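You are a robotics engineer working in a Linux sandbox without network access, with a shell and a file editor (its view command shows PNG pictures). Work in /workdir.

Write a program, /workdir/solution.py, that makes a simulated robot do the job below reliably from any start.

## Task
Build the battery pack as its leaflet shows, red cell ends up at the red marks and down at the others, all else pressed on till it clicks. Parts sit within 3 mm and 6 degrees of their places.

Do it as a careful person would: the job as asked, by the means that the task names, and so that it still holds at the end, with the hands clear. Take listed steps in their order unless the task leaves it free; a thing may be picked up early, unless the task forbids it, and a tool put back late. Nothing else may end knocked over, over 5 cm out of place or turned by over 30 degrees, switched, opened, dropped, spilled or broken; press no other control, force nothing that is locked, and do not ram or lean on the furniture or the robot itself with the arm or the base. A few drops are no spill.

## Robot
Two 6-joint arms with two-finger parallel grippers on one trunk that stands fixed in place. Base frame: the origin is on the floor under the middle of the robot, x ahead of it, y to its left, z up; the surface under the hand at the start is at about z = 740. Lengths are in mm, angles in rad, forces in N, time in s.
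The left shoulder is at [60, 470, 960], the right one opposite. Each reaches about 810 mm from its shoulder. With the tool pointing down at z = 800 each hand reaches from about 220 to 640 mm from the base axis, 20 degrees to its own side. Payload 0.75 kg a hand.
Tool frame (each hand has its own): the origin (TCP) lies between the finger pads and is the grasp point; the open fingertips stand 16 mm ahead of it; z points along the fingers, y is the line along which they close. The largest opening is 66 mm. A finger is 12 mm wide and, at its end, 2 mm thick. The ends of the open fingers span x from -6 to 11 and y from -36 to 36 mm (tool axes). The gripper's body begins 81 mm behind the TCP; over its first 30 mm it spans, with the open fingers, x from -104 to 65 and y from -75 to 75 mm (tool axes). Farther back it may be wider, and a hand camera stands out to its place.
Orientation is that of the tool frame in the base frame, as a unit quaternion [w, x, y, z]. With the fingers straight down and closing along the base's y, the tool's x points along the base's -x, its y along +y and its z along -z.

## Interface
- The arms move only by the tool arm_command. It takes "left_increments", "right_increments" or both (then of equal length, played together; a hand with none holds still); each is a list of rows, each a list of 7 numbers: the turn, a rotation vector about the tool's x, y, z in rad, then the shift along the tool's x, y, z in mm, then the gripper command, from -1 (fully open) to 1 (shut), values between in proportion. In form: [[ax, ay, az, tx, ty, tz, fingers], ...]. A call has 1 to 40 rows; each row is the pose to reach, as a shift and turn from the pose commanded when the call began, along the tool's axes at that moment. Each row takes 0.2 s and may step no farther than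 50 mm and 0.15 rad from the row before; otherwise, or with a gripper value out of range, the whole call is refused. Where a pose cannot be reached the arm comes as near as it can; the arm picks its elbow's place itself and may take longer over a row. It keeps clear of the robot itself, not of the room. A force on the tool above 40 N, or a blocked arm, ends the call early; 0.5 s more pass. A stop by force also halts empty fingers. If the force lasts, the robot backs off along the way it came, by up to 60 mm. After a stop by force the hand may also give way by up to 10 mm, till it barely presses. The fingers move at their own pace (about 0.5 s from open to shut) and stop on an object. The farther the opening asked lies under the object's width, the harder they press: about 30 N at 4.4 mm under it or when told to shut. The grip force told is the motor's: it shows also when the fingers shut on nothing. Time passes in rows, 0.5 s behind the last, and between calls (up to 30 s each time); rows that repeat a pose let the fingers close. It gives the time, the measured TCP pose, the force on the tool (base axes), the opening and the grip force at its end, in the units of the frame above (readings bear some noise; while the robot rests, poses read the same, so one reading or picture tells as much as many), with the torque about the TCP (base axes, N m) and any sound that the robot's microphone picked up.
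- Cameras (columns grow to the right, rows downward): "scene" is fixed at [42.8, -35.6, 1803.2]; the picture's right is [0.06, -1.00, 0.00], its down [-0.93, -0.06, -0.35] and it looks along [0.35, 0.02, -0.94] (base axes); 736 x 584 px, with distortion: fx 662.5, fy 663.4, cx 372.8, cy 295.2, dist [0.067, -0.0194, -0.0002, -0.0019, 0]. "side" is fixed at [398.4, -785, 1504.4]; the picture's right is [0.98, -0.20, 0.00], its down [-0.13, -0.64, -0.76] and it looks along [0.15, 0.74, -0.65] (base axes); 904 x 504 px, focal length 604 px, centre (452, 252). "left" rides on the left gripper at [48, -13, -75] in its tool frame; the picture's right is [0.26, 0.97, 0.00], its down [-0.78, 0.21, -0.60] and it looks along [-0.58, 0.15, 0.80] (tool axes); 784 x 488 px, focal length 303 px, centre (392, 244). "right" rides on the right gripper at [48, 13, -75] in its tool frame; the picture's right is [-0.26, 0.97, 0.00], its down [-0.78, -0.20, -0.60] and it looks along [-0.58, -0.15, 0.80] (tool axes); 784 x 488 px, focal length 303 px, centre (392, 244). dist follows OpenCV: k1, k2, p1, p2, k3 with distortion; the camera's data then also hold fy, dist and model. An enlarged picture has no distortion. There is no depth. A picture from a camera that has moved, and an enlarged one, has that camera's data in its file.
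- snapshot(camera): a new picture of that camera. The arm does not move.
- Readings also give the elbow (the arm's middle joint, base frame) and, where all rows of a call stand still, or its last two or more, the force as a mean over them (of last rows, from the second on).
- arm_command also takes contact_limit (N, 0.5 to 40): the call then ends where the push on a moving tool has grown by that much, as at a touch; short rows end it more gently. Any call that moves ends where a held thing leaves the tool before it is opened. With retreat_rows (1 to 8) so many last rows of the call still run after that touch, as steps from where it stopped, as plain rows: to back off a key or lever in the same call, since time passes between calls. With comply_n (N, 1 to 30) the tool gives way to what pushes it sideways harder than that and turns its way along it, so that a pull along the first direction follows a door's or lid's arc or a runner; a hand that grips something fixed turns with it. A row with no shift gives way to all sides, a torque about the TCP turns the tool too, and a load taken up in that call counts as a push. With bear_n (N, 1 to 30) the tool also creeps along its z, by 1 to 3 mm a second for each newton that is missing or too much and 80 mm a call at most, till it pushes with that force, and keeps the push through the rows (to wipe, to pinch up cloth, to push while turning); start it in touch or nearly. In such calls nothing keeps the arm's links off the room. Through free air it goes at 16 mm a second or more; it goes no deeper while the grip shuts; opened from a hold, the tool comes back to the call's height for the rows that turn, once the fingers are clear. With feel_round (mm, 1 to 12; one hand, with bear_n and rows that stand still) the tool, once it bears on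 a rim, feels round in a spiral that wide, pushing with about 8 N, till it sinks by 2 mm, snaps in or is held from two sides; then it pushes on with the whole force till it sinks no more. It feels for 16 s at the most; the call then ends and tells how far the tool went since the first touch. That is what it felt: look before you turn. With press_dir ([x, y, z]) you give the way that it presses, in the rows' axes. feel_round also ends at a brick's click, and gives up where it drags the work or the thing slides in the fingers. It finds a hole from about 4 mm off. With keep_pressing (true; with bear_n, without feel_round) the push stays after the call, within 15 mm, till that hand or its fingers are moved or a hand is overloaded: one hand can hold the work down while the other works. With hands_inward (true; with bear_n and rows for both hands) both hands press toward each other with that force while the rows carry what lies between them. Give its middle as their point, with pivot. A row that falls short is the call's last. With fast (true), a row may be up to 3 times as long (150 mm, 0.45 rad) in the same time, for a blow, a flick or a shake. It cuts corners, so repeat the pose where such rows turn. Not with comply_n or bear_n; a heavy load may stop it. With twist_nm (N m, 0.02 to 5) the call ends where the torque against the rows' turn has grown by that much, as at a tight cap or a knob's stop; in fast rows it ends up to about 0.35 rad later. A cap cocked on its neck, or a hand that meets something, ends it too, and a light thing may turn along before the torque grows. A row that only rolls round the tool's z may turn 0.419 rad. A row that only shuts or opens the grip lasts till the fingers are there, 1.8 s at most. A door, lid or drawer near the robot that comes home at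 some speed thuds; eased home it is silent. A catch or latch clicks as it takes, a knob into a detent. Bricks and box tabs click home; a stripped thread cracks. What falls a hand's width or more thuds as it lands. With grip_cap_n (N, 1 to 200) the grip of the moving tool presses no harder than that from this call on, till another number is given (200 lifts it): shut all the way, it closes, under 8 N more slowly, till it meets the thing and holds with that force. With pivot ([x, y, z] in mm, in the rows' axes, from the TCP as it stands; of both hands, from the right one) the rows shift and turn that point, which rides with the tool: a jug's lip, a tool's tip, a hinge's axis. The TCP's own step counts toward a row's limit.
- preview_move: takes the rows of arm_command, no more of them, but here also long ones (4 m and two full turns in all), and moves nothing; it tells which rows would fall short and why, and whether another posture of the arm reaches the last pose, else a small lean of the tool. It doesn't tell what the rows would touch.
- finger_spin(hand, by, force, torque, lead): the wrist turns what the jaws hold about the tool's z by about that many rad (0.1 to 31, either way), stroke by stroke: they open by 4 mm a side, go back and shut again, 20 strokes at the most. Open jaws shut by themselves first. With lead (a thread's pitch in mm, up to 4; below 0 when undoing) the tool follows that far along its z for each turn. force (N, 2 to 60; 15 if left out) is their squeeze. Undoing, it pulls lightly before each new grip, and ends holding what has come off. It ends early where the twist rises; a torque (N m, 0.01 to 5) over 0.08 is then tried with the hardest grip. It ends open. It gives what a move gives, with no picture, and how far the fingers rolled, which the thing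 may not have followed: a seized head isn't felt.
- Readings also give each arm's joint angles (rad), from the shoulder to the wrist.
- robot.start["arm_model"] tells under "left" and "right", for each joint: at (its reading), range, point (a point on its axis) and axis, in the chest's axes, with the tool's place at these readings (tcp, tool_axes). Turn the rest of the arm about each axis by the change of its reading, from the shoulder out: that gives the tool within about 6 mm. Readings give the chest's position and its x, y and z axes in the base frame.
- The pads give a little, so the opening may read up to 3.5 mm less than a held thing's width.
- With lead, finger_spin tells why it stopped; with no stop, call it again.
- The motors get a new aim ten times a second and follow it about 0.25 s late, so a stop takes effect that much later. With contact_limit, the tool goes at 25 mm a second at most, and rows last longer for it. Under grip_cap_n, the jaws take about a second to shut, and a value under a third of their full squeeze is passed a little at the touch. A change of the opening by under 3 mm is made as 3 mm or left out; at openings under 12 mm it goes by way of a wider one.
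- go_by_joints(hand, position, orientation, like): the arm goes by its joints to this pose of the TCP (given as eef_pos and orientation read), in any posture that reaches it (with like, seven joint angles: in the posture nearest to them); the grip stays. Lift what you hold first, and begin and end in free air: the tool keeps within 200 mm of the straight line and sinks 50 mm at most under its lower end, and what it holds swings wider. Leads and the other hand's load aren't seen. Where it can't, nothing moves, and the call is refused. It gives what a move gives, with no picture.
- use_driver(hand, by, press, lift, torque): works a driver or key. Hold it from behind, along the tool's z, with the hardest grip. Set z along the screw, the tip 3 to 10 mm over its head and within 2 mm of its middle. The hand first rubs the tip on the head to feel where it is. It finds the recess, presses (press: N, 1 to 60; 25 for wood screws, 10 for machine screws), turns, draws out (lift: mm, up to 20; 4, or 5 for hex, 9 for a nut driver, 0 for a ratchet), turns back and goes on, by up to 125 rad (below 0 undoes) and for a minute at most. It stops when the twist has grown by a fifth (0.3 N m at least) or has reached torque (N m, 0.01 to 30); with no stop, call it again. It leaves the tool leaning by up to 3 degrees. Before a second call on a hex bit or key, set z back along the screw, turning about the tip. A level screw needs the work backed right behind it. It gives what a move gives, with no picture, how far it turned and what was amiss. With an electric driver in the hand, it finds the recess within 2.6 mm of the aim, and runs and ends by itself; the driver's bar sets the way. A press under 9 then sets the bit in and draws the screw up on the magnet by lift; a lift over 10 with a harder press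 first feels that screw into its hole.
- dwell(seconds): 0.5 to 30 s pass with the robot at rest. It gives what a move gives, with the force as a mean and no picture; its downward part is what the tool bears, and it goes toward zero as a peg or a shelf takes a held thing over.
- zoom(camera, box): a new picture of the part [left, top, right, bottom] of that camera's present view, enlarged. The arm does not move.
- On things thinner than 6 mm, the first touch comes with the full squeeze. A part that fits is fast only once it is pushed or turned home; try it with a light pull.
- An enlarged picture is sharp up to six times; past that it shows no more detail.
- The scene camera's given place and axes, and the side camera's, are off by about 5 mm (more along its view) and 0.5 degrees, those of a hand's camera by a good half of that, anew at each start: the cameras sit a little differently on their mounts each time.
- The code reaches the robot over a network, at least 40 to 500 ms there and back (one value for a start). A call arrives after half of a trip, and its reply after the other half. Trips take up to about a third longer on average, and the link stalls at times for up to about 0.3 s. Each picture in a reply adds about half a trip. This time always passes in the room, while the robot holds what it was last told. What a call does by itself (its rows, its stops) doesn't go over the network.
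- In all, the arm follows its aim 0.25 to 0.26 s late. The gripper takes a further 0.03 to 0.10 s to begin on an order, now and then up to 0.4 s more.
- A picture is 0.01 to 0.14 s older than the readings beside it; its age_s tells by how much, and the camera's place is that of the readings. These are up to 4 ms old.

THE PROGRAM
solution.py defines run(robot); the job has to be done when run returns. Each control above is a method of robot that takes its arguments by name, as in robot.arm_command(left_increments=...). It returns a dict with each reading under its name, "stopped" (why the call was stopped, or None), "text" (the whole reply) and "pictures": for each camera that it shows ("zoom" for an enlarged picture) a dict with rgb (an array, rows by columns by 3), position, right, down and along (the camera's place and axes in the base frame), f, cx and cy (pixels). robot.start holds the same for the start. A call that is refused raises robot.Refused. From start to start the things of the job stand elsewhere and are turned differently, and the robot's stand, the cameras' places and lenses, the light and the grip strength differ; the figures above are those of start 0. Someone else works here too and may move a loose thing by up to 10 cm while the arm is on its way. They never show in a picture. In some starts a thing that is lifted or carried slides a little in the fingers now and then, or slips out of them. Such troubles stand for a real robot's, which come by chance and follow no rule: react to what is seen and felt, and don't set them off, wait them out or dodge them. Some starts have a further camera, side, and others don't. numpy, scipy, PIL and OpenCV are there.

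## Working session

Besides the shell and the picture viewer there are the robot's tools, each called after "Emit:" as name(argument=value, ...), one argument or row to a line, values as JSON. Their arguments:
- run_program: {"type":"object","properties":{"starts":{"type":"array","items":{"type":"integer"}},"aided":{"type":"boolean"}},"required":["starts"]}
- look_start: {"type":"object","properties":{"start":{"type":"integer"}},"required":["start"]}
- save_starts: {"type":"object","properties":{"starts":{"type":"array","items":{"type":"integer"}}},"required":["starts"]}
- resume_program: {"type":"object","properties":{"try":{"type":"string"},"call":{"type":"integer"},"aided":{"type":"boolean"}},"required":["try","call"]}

Start 0 reads:
t: 0.0
left_eef_pos: [337.5, 245.9, 1084.2]
left_orientation: [-0.005, 0.002, 1.0, 0.004]
left_ft_force: [0.3, -0.4, 0.1]
left_moment: [0.0, -0.03, 0.0]
left_width: 66.0
left_gripper_force: 0.0
left_joint angles: [0.679, 0.003, 0.0, 1.487, 0.0, 1.667, 0.675]
left_elbow: [107.0, 431.9, 1260.1]
right_eef_pos: [347.7, -54.8, 976.3]
right_orientation: [-0.005, -0.002, 1.0, -0.006]
right_ft_force: [0.7, -0.7, 0.4]
right_moment: [-0.05, -0.01, 0.0]
right_width: 66.0
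right_gripper_force: 0.1
right_joint angles: [0.965, 0.553, 0.0, 1.042, 0.002, 1.562, 0.96]
right_elbow: [179.0, -298.9, 1184.0]
chest position: [0.0, 0.1, 959.9]
chest axes: [[1.0, 0.0, 0.0], [0.0, 1.0, 0.0], [0.0, 0.0, 1.0]]
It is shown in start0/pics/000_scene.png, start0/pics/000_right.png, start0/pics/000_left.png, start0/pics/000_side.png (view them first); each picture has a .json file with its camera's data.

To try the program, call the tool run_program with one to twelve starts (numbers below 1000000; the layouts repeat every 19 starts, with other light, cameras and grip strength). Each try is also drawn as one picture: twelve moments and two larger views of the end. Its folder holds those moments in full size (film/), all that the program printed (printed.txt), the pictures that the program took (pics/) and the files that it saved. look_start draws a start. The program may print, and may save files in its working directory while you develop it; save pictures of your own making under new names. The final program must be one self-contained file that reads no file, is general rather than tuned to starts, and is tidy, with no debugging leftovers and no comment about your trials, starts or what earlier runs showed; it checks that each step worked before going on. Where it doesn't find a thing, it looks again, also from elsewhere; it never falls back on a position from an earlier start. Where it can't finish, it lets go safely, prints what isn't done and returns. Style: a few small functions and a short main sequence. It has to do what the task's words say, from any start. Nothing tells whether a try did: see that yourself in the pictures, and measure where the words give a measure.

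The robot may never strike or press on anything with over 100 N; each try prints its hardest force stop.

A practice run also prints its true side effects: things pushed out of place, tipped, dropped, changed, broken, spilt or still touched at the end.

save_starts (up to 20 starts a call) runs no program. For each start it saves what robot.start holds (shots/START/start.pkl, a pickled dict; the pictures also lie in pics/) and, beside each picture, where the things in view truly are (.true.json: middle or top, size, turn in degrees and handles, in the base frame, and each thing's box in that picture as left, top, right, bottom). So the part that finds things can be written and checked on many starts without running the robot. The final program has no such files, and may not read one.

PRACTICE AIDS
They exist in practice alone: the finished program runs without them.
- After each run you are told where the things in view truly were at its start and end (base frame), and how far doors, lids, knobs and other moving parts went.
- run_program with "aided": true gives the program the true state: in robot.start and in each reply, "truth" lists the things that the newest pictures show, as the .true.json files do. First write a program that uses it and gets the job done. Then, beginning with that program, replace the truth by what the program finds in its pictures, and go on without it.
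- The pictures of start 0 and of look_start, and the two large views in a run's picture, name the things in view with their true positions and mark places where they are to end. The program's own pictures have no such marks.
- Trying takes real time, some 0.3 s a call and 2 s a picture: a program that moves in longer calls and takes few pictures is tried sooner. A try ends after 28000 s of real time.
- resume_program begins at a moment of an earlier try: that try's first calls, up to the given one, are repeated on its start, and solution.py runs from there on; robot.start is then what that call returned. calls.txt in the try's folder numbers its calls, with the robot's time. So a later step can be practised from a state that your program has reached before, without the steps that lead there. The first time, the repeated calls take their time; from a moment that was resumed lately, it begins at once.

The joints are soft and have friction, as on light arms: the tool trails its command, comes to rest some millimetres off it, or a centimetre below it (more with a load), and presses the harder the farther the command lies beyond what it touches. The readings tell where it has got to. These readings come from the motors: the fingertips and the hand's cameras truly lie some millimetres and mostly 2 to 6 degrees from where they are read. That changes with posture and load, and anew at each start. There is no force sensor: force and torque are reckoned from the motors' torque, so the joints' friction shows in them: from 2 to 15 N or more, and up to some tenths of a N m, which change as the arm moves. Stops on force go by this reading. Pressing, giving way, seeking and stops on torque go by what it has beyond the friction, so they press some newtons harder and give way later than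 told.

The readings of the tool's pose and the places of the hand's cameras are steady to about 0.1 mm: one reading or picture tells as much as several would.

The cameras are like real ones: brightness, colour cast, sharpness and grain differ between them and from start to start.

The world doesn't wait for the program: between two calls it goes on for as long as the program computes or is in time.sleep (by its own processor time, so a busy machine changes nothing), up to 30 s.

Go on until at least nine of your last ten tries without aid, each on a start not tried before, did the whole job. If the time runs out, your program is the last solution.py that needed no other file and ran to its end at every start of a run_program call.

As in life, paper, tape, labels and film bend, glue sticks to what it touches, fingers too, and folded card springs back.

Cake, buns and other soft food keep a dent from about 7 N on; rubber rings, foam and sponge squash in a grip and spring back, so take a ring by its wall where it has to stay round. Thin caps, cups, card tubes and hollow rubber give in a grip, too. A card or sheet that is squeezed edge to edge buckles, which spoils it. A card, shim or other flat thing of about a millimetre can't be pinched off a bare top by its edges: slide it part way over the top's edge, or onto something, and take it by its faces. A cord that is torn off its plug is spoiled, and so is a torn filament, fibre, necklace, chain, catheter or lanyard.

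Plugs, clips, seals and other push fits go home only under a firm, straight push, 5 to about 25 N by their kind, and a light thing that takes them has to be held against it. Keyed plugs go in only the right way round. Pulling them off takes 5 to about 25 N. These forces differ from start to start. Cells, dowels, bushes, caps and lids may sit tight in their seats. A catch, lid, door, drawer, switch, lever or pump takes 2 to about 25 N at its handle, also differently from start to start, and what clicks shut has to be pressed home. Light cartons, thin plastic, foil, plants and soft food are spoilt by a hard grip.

```bash
cd /workdir; ls -laR . | head -60; nproc; free -g; python3 -c "import numpy, scipy, cv2, PIL; print(numpy.__version__, scipy.__version__, cv2.__version__, PIL.__version__)"; python3 --version; cat start0/pics/*.json
```

```text
.:
total 16
drwxr-xr-x  4 agent agent 4096 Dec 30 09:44 .
drwxr-xr-x 22 root  root  4096 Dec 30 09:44 ..
drwxr-xr-x  2 agent agent 4096 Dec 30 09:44 pics
drwxr-xr-x  3 agent agent 4096 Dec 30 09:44 start0

./pics:
total 8
drwxr-xr-x 2 agent agent 4096 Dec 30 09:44 .
drwxr-xr-x 4 agent agent 4096 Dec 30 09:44 ..

./start0:
total 12
drwxr-xr-x 3 agent agent 4096 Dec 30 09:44 .
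drwxr-xr-x 4 agent agent 4096 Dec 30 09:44 ..
drwxr-xr-x 2 agent agent 4096 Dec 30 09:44 pics

./start0/pics:
total 2564
drwxr-xr-x 2 agent agent   4096 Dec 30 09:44 .
drwxr-xr-x 3 agent agent   4096 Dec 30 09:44 ..
-rw-r--r-- 1 agent agent    192 Jan  1  1970 000_left.json
-rw-r--r-- 1 agent agent 501267 Jan  1  1970 000_left.png
-rw-r--r-- 1 agent agent    196 Jan  1  1970 000_right.json
-rw-r--r-- 1 agent agent 654608 Jan  1  1970 000_right.png
-rw-r--r-- 1 agent agent    272 Jan  1  1970 000_scene.json
-rw-r--r-- 1 agent agent 691012 Jan  1  1970 000_scene.png
-rw-r--r-- 1 agent agent    196 Jan  1  1970 000_side.json
-rw-r--r-- 1 agent agent 747157 Jan  1  1970 000_side.png
2
               total        used        free      shared  buff/cache   available
Mem:               3           0           3           0           0           3
Swap:              0           0           0
2.3.5 1.16.1 4.12.0 12.3.0
Python 3.13.15
{"position": [289.9, 233.5, 1160.4], "right": [-0.2528, 0.9675, 0.0138], "down": [0.7831, 0.1963, 0.59], "along": [0.5682, 0.16, -0.8073], "f": 303.3, "cx": 392.0, "cy": 244.0, "age_s": 0.051}{"position": [299.0, -41.2, 1052.0], "right": [0.2522, 0.9676, -0.0128], "down": [0.7826, -0.1962, 0.5907], "along": [0.569, -0.159, -0.8068], "f": 303.3, "cx": 392.0, "cy": 244.0, "age_s": 0.045}{"position": [42.8, -35.6, 1803.2], "right": [0.0638, -0.998, 0.0], "down": [-0.9338, -0.0597, -0.3528], "along": [0.352, 0.0225, -0.9357], "f": 662.5, "cx": 372.8, "cy": 295.2, "fy": 663.4, "dist": [0.067, -0.0194, -0.0002, -0.0019, 0], "model": "radial", "age_s": 0.039}{"position": [398.4, -785.0, 1504.4], "right": [0.9798, -0.1998, 0.0], "down": [-0.1308, -0.6414, -0.756], "along": [0.1511, 0.7407, -0.6546], "f": 604.1, "cx": 452.0, "cy": 252.0, "age_s": 0.038}
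```

View /workdir/start0/pics/000_scene.png

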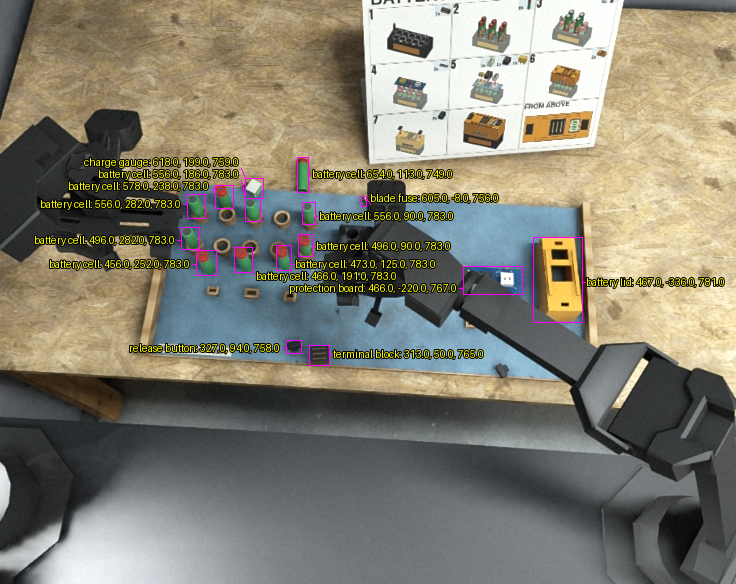

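View /workdir/start0/pics/000_right.png

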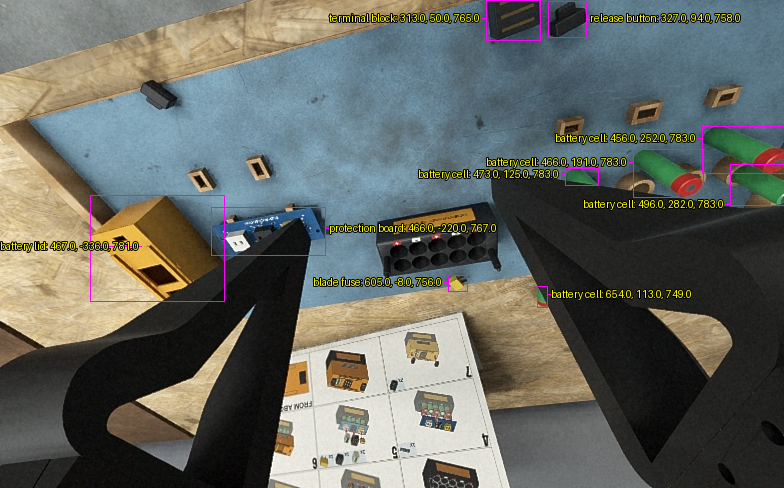

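View /workdir/start0/pics/000_left.png

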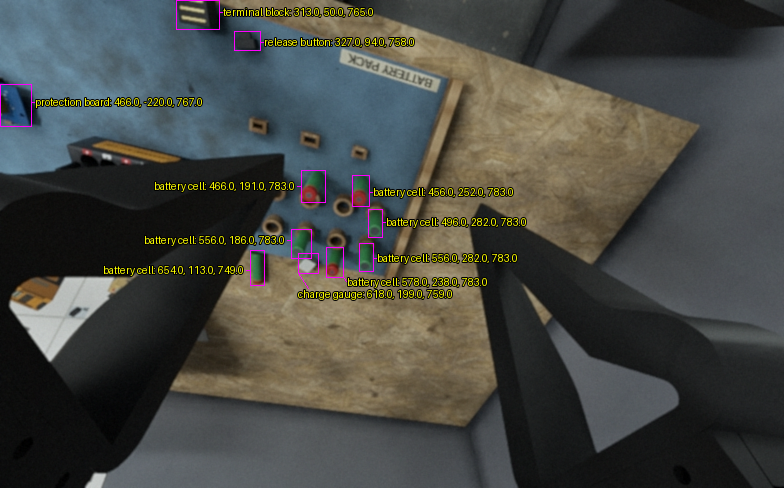

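View /workdir/start0/pics/000_side.png

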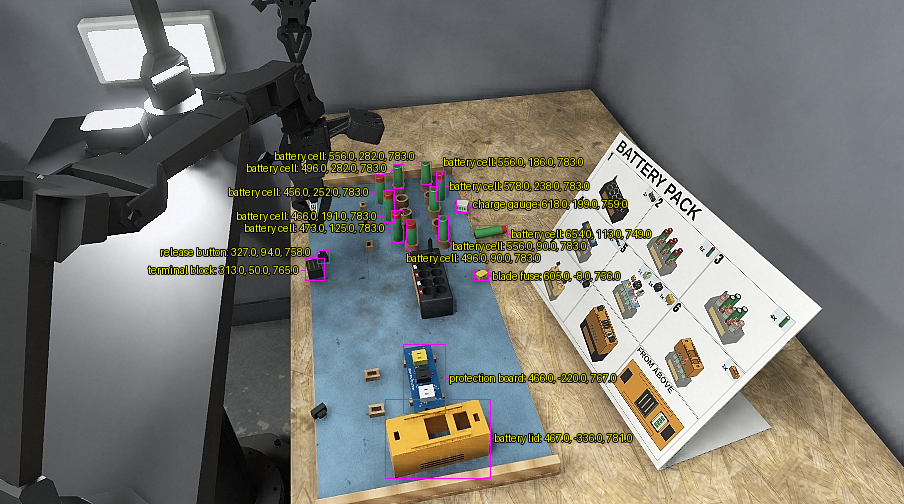

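Emit:
save_starts(
  starts=[0,1,2,3,4,5,6,7,8,9,10,11,12,13,14,15,16,17,18],
)

```text
shots/0: start.pkl, pics/000_scene.true.json, pics/000_right.true.json, pics/000_left.true.json, pics/000_side.true.json
shots/1: start.pkl, pics/000_scene.true.json, pics/000_right.true.json, pics/000_left.true.json, pics/000_side.true.json
shots/2: start.pkl, pics/000_scene.true.json, pics/000_right.true.json, pics/000_left.true.json, pics/000_side.true.json
shots/3: start.pkl, pics/000_scene.true.json, pics/000_right.true.json, pics/000_left.true.json, pics/000_side.true.json
shots/4: start.pkl, pics/000_scene.true.json, pics/000_right.true.json, pics/000_left.true.json, pics/000_side.true.json
shots/5: start.pkl, pics/000_scene.true.json, pics/000_right.true.json, pics/000_left.true.json, pics/000_side.true.json
shots/6: start.pkl, pics/000_scene.true.json, pics/000_right.true.json, pics/000_left.true.json, pics/000_side.true.json
shots/7: start.pkl, pics/000_scene.true.json, pics/000_right.true.json, pics/000_left.true.json, pics/000_side.true.json
shots/8: start.pkl, pics/000_scene.true.json, pics/000_right.true.json, pics/000_left.true.json, pics/000_side.true.json
shots/9: start.pkl, pics/000_scene.true.json, pics/000_right.true.json, pics/000_left.true.json, pics/000_side.true.json
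shots/10: start.pkl, pics/000_scene.true.json, pics/000_right.true.json, pics/000_left.true.json, pics/000_side.true.json
shots/11: start.pkl, pics/000_scene.true.json, pics/000_right.true.json, pics/000_left.true.json, pics/000_side.true.json
shots/12: start.pkl, pics/000_scene.true.json, pics/000_right.true.json, pics/000_left.true.json, pics/000_side.true.json
shots/13: start.pkl, pics/000_scene.true.json, pics/000_right.true.json, pics/000_left.true.json, pics/000_side.true.json
shots/14: start.pkl, pics/000_scene.true.json, pics/000_right.true.json, pics/000_left.true.json, pics/000_side.true.json
shots/15: start.pkl, pics/000_scene.true.json, pics/000_right.true.json, pics/000_left.true.json, pics/000_side.true.json
shots/16: start.pkl, pics/000_scene.true.json, pics/000_right.true.json, pics/000_left.true.json, pics/000_side.true.json
shots/17: start.pkl, pics/000_scene.true.json, pics/000_right.true.json, pics/000_left.true.json, pics/000_side.true.json
shots/18: start.pkl, pics/000_scene.true.json, pics/000_right.true.json, pics/000_left.true.json, pics/000_side.true.json
```

```bash
cd /workdir; ls shots/0 shots/0/pics; cat shots/0/pics/000_scene.true.json; echo; python3 -c "
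import pickle
s=pickle.load(open('shots/0/start.pkl','rb'))
for k,v in s.items():
    if k=='pictures':
        for c,p in v.items(): print(c,{a:(b.shape if a=='rgb' else b) for a,b in p.items()})
    else: print(k,':',v)
"
```

```text
shots/0:
pics
start.pkl

shots/0/pics:
000_left.json
000_left.png
000_left.true.json
000_right.json
000_right.png
000_right.true.json
000_scene.json
000_scene.png
000_scene.true.json
000_side.json
000_side.png
000_side.true.json
{"time_s": 0.0, "things": [{"name": "battery cell", "centre": [578.0, 238.0, 783.0], "size": [18.0, 18.0, 65.0], "yaw": -18.0, "tilt": 0, "foot_top_z": [751.0, 816.0], "box": [215, 185, 233, 208]}, {"name": "battery cell", "centre": [556.0, 90.0, 783.0], "size": [18.0, 18.0, 65.0], "yaw": -90.0, "tilt": 180, "foot_top_z": [751.0, 816.0], "box": [302, 202, 315, 224]}, {"name": "battery cell", "centre": [473.0, 125.0, 783.0], "size": [18.0, 18.0, 65.0], "yaw": 41.0, "tilt": 0, "foot_top_z": [751.0, 816.0], "box": [276, 245, 291, 270]}, {"name": "battery cell", "centre": [496.0, 282.0, 783.0], "size": [18.0, 18.0, 65.0], "yaw": -90.0, "tilt": 180, "foot_top_z": [751.0, 816.0], "box": [181, 227, 199, 249]}, {"name": "battery cell", "centre": [654.0, 113.0, 749.0], "size": [18.0, 18.0, 65.0], "yaw": -85.0, "tilt": 90, "foot_top_z": [738.0, 760.0], "box": [297, 157, 308, 192]}, {"name": "battery cell", "centre": [466.0, 191.0, 783.0], "size": [18.0, 18.0, 65.0], "yaw": 149.0, "tilt": 0, "foot_top_z": [751.0, 816.0], "box": [234, 247, 252, 272]}, {"name": "battery cell", "centre": [556.0, 186.0, 783.0], "size": [18.0, 18.0, 65.0], "yaw": -90.0, "tilt": 180, "foot_top_z": [751.0, 816.0], "box": [245, 198, 260, 221]}, {"name": "battery cell", "centre": [496.0, 90.0, 783.0], "size": [18.0, 18.0, 65.0], "yaw": -90.0, "tilt":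 0, "foot_top_z": [751.0, 816.0], "box": [298, 234, 312, 256]}, {"name": "battery cell", "centre": [556.0, 282.0, 783.0], "size": [18.0, 18.0, 65.0], "yaw": -90.0, "tilt": 180, "foot_top_z": [751.0, 816.0], "box": [187, 194, 205, 218]}, {"name": "battery cell", "centre": [456.0, 252.0, 783.0], "size": [18.0, 18.0, 65.0], "yaw": -130.0, "tilt": 0, "foot_top_z": [751.0, 816.0], "box": [196, 250, 216, 275]}, {"name": "protection board", "centre": [466.0, -220.0, 767.0], "size": [122.0, 44.0, 12.0], "yaw": -90.0, "tilt": 0, "foot_top_z": [761.0, 773.0], "box": [463, 266, 522, 294]}, {"name": "blade fuse", "centre": [605.0, -8.0, 756.0], "size": [19.0, 10.0, 21.0], "yaw": 27.0, "tilt": 90, "foot_top_z": [751.0, 761.0], "box": [361, 196, 366, 206]}, {"name": "terminal block", "centre": [313.0, 50.0, 765.0], "size": [26.0, 30.0, 29.0], "yaw": 7.0, "tilt": 0, "foot_top_z": [751.0, 780.0], "box": [309, 345, 329, 365]}, {"name": "charge gauge", "centre": [618.0, 199.0, 759.0], "size": [16.0, 24.0, 28.0], "yaw": -11.0, "tilt": 90, "foot_top_z": [751.0, 767.0], "box": [245, 178, 263, 198]}, {"name": "battery lid", "centre": [467.0, -336.0, 781.0], "size": [130.0, 54.0, 60.0], "yaw": 4.0, "tilt": 0, "foot_top_z": [751.0, 811.0], "box": [533, 237, 582, 322]}, {"name": "release button", "centre": [327.0, 94.0, 758.0], "size": [14.0, 22.0, 17.0], "yaw": -164.0, "tilt": 90, "foot_top_z": [751.0, 765.0], "box": [286, 340, 301, 353]}]}
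stopped : None
text : t: 0.0
left_eef_pos: [337.5, 245.9, 1084.2]
left_orientation: [-0.005, 0.002, 1.0, 0.004]
left_ft_force: [0.3, -0.4, 0.1]
left_moment: [0.0, -0.03, 0.0]
left_width: 66.0
left_gripper_force: 0.0
left_joint angles: [0.679, 0.003, 0.0, 1.487, 0.0, 1.667, 0.675]
left_elbow: [107.0, 431.9, 1260.1]
right_eef_pos: [347.7, -54.8, 976.3]
right_orientation: [-0.005, -0.002, 1.0, -0.006]
right_ft_force: [0.7, -0.7, 0.4]
right_moment: [-0.05, -0.01, 0.0]
right_width: 66.0
right_gripper_force: 0.1
right_joint angles: [0.965, 0.553, 0.0, 1.042, 0.002, 1.562, 0.96]
right_elbow: [179.0, -298.9, 1184.0]
chest position: [0.0, 0.1, 959.9]
chest axes: [[1.0, 0.0, 0.0], [0.0, 1.0, 0.0], [0.0, 0.0, 1.0]]
t : 0.0
left_eef_pos : [337.5, 245.9, 1084.2]
left_orientation : [-0.005, 0.002, 1.0, 0.004]
left_ft_force : [0.3, -0.4, 0.1]
left_moment : [0.0, -0.03, 0.0]
left_width : 66.0
left_gripper_force : 0.0
left_joint angles : [0.679, 0.003, 0.0, 1.487, 0.0, 1.667, 0.675]
left_elbow : [107.0, 431.9, 1260.1]
right_eef_pos : [347.7, -54.8, 976.3]
right_orientation : [-0.005, -0.002, 1.0, -0.006]
right_ft_force : [0.7, -0.7, 0.4]
right_moment : [-0.05, -0.01, 0.0]
right_width : 66.0
right_gripper_force : 0.1
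right_joint angles : [0.965, 0.553, 0.0, 1.042, 0.002, 1.562, 0.96]
right_elbow : [179.0, -298.9, 1184.0]
chest position : [0.0, 0.1, 959.9]
chest axes : [[1.0, 0.0, 0.0], [0.0, 1.0, 0.0], [0.0, 0.0, 1.0]]
scene {'position': array([  42.8,  -35.6, 1803.2]), 'right': array([ 0.0638, -0.998 ,  0.    ]), 'down': array([-0.9338, -0.0597, -0.3528]), 'along': array([ 0.352 ,  0.0225, -0.9357]), 'f': 662.5, 'cx': 372.8, 'cy': 295.2, 'fy': 663.4, 'dist': array([ 0.067 , -0.0194, -0.0002, -0.0019,  0.    ]), 'model': 'radial', 'age_s': 0.039, 'rgb': (584, 736, 3)}
right {'position': array([ 299. ,  -41.2, 1052. ]), 'right': array([ 0.2522,  0.9676, -0.0128]), 'down': array([ 0.7826, -0.1962,  0.5907]), 'along': array([ 0.569 , -0.159 , -0.8068]), 'f': 303.3, 'cx': 392.0, 'cy': 244.0, 'age_s': 0.045, 'rgb': (488, 784, 3)}
left {'position': array([ 289.9,  233.5, 1160.4]), 'right': array([-0.2528,  0.9675,  0.0138]), 'down': array([0.7831, 0.1963, 0.59  ]), 'along': array([ 0.5682,  0.16  , -0.8073]), 'f': 303.3, 'cx': 392.0, 'cy': 244.0, 'age_s': 0.051, 'rgb': (488, 784, 3)}
side {'position': array([ 398.4, -785. , 1504.4]), 'right': array([ 0.9798, -0.1998,  0.    ]), 'down': array([-0.1308, -0.6414, -0.756 ]), 'along': array([ 0.1511,  0.7407, -0.6546]), 'f': 604.1, 'cx': 452.0, 'cy': 252.0, 'age_s': 0.038, 'rgb': (504, 904, 3)}
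arm_model : {'left': {'at': [0.67946, 0.00279, 0.00017, 1.48772, 0.00035, 1.66592, 0.67544], 'range': [[-3.05433, 3.05433], [-1.81514, 1.22173], [0.0, 0.0], [0.03491, 3.10669], [-3.05433, 3.05433], [-1.8326, 2.19911], [-3.05433, 3.05433]], 'point': [[60.0, 470.0, -48.0], [60.0, 470.0, 0.0], [60.0, 470.0, 0.0], [107.0, 432.1, 299.8], [262.1, 306.8, 315.9], [339.6, 244.2, 323.9], [338.4, 245.1, 219.2]], 'axis': [[0.0, 0.0, -1.0], [0.6283, 0.7779, 0.0], [0.0, 0.0, 0.0], [0.6283, 0.7779, 0.0], [-0.7754, 0.6263, -0.0803], [0.6284, 0.7779, -0.0004], [0.0118, -0.009, 0.9999]], 'slides': [False, False, False, False, False, False, False], 'tcp': [337.3, 246.0, 124.2], 'tool_axes': [[-0.9999, 0.0032, 0.011], [0.0033, 1.0, 0.009], [-0.011, 0.009, -0.9999]]}, 'right': {'at': [0.96464, 0.55397, 0.0, 1.04249, 0.0014, 1.5619, 0.96011], 'range': [[-3.05433, 3.05433], [-1.81514, 1.22173], [0.0, 0.0], [0.03491, 3.10669], [-3.05433, 3.05433], [-1.8326, 2.19911], [-3.05433, 3.05433]], 'point': [[60.0, -470.0, -48.1], [60.0, -470.0, 0.0], [60.0, -470.0, 0.0], [178.8, -298.7, 223.8], [292.7, -134.4, 218.7], [349.6, -52.2, 216.1], [348.5, -53.6, 111.4]], 'axis': [[0.0, 0.0, 1.0], [-0.8218, 0.5698, 0.0], [0.0, 0.0, 0.0], [-0.8218, 0.5698, 0.0], [0.5696, 0.8215, -0.0257], [-0.8218, 0.5698, 0.0013], [-0.0107, -0.0131, -0.9999]], 'slides': [False, False, False, False, False, False, False], 'tcp': [347.6, -54.8, 16.4], 'tool_axes': [[-0.9999, -0.0035, 0.0099], [-0.0037, 0.9999, -0.013], [-0.0099, -0.0131, -0.9999]]}}
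```

```bash
cd /workdir; mkdir -p dev v; cat > dev/mont.py <<'E'
import sys,pickle,numpy as np,cv2
def mont(ims,cols):
    h=max(i.shape[0] for i in ims);w=max(i.shape[1] for i in ims)
    rows=(len(ims)+cols-1)//cols
    M=np.zeros((rows*h,cols*w,3),np.uint8)
    for k,i in enumerate(ims):
        M[k//cols*h:k//cols*h+i.shape[0],k%cols*w:k%cols*w+i.shape[1]]=i
    return M
E
python3 -c "
import sys;sys.path.insert(0,'dev')
from mont import *
ims=[]
for i in range(19):
    s=pickle.load(open(f'shots/{i}/start.pkl','rb'))
    p=s['pictures']
    print(i,list(p),p['scene']['rgb'].shape,p['scene']['position'],p['scene']['f'],p['left']['rgb'].shape,p['left']['f'],s['chest position'],s['left_eef_pos'],s['right_eef_pos'])
    im=p['scene']['rgb'][:430,:,::-1].copy()
    cv2.putText(im,str(i),(10,30),0,1,(0,0,255),2)
    ims.append(im)
cv2.imwrite('v/a.png',mont(ims[:6],2));cv2.imwrite('v/b.png',mont(ims[6:12],2));cv2.imwrite('v/c.png',mont(ims[12:],2))
"
```

```text
0 ['scene', 'right', 'left', 'side'] (584, 736, 3) [  42.8  -35.6 1803.2] 662.5 (488, 784, 3) 303.3 [0.0, 0.1, 959.9] [337.5, 245.9, 1084.2] [347.7, -54.8, 976.3]
1 ['scene', 'right', 'left', 'side'] (584, 736, 3) [ 700.6  125.7 1799.8] 569.1 (488, 784, 3) 303.3 [-0.1, -0.0, 960.1] [360.0, 211.4, 1027.5] [351.2, -29.6, 976.4]
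2 ['scene', 'right', 'left', 'side'] (584, 736, 3) [ 197.6  133.8 1862.9] 584.0 (488, 784, 3) 303.3 [0.0, 0.1, 960.0] [402.1, 392.1, 1035.2] [350.9, -26.4, 975.8]
3 ['scene', 'right', 'left', 'side'] (584, 736, 3) [ 759.1   -9.7 1818.2] 630.0 (488, 784, 3) 303.3 [-0.0, -0.0, 960.1] [340.1, 243.5, 1091.4] [347.3, -59.0, 1030.0]
4 ['scene', 'right', 'left', 'side'] (584, 736, 3) [ 325.8   19.2 1812.9] 652.0 (488, 784, 3) 303.3 [0.1, 0.1, 960.2] [333.8, 252.1, 1078.5] [341.3, -84.5, 976.7]
5 ['scene', 'right', 'left', 'side'] (584, 736, 3) [ 105.3  -41.4 1813.1] 647.5 (488, 784, 3) 303.3 [0.1, 0.1, 960.1] [350.7, 226.3, 1054.2] [347.0, -63.3, 1020.1]
6 ['scene', 'right', 'left', 'side'] (584, 736, 3) [ 119.6 -132.2 1856.8] 678.5 (488, 784, 3) 303.3 [-0.1, -0.1, 960.2] [334.7, 250.2, 1102.7] [287.9, -19.0, 1052.8]
7 ['scene', 'right', 'left', 'side'] (584, 736, 3) [ 154.3 -243.8 1854.7] 626.9 (488, 784, 3) 303.3 [0.1, -0.1, 960.0] [387.4, 298.1, 1033.4] [284.4, -45.7, 1050.8]
8 ['scene', 'right', 'left', 'side'] (584, 736, 3) [ 3.080e+02 -7.000e-01  1.863e+03] 573.6 (488, 784, 3) 303.3 [-0.2, -0.0, 959.9] [360.2, 322.9, 1088.0] [349.8, -36.9, 976.3]
9 ['scene', 'right', 'left', 'side'] (584, 736, 3) [ 195.4  387.5 2086.1] 692.7 (488, 784, 3) 303.3 [-0.0, -0.0, 960.3] [433.0, 387.0, 999.9] [351.8, -26.6, 1016.2]
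10 ['scene', 'right', 'left', 'side'] (584, 736, 3) [ 190.5   -5.4 1876. ] 576.3 (488, 784, 3) 303.3 [0.1, -0.0, 959.9] [404.1, 269.0, 1058.6] [348.1, -53.5, 976.2]
11 ['scene', 'right', 'left', 'side'] (584, 736, 3) [ 137.6  -46.5 1842.3] 683.6 (488, 784, 3) 303.3 [-0.0, 0.1, 960.1] [358.5, 285.0, 1093.0] [344.3, -73.2, 976.8]
12 ['scene', 'right', 'left', 'side'] (584, 736, 3) [ 287.8  -34.6 1821.6] 569.7 (488, 784, 3) 303.3 [0.1, 0.0, 960.0] [400.4, 315.9, 1032.4] [340.2, -90.1, 977.4]
13 ['scene', 'right', 'left', 'side'] (584, 736, 3) [ 121.    12.5 1817.4] 649.0 (488, 784, 3) 303.3 [-0.0, 0.0, 959.8] [395.4, 372.4, 1030.1] [351.0, -25.8, 975.5]
14 ['scene', 'right', 'left', 'side'] (584, 736, 3) [ 601.8  -42.6 1862.8] 566.1 (488, 784, 3) 303.3 [0.2, 0.0, 959.7] [322.3, 266.0, 1065.0] [351.4, -23.8, 975.9]
15 ['scene', 'right', 'left', 'side'] (584, 736, 3) [ -26.1  -14.2 2161.1] 778.2 (488, 784, 3) 303.3 [0.1, -0.1, 960.1] [395.6, 379.0, 1103.9] [352.2, -22.2, 999.4]
16 ['scene', 'right', 'left', 'side'] (584, 736, 3) [ 299.9  180.2 1792.8] 497.1 (488, 784, 3) 303.3 [0.1, -0.2, 960.1] [324.0, 264.5, 1076.9] [343.7, -76.8, 976.9]
17 ['scene', 'right', 'left', 'side'] (584, 736, 3) [ 232.8 -153.  1808.5] 635.3 (488, 784, 3) 303.3 [-0.0, -0.0, 959.9] [354.5, 220.7, 1073.4] [348.3, -52.5, 976.6]
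18 ['scene', 'right', 'left', 'side'] (584, 736, 3) [  47.4  -30.  1820.5] 713.3 (488, 784, 3) 303.3 [-0.0, -0.1, 960.0] [407.8, 363.6, 1024.6] [346.3, -62.6, 976.4]
```

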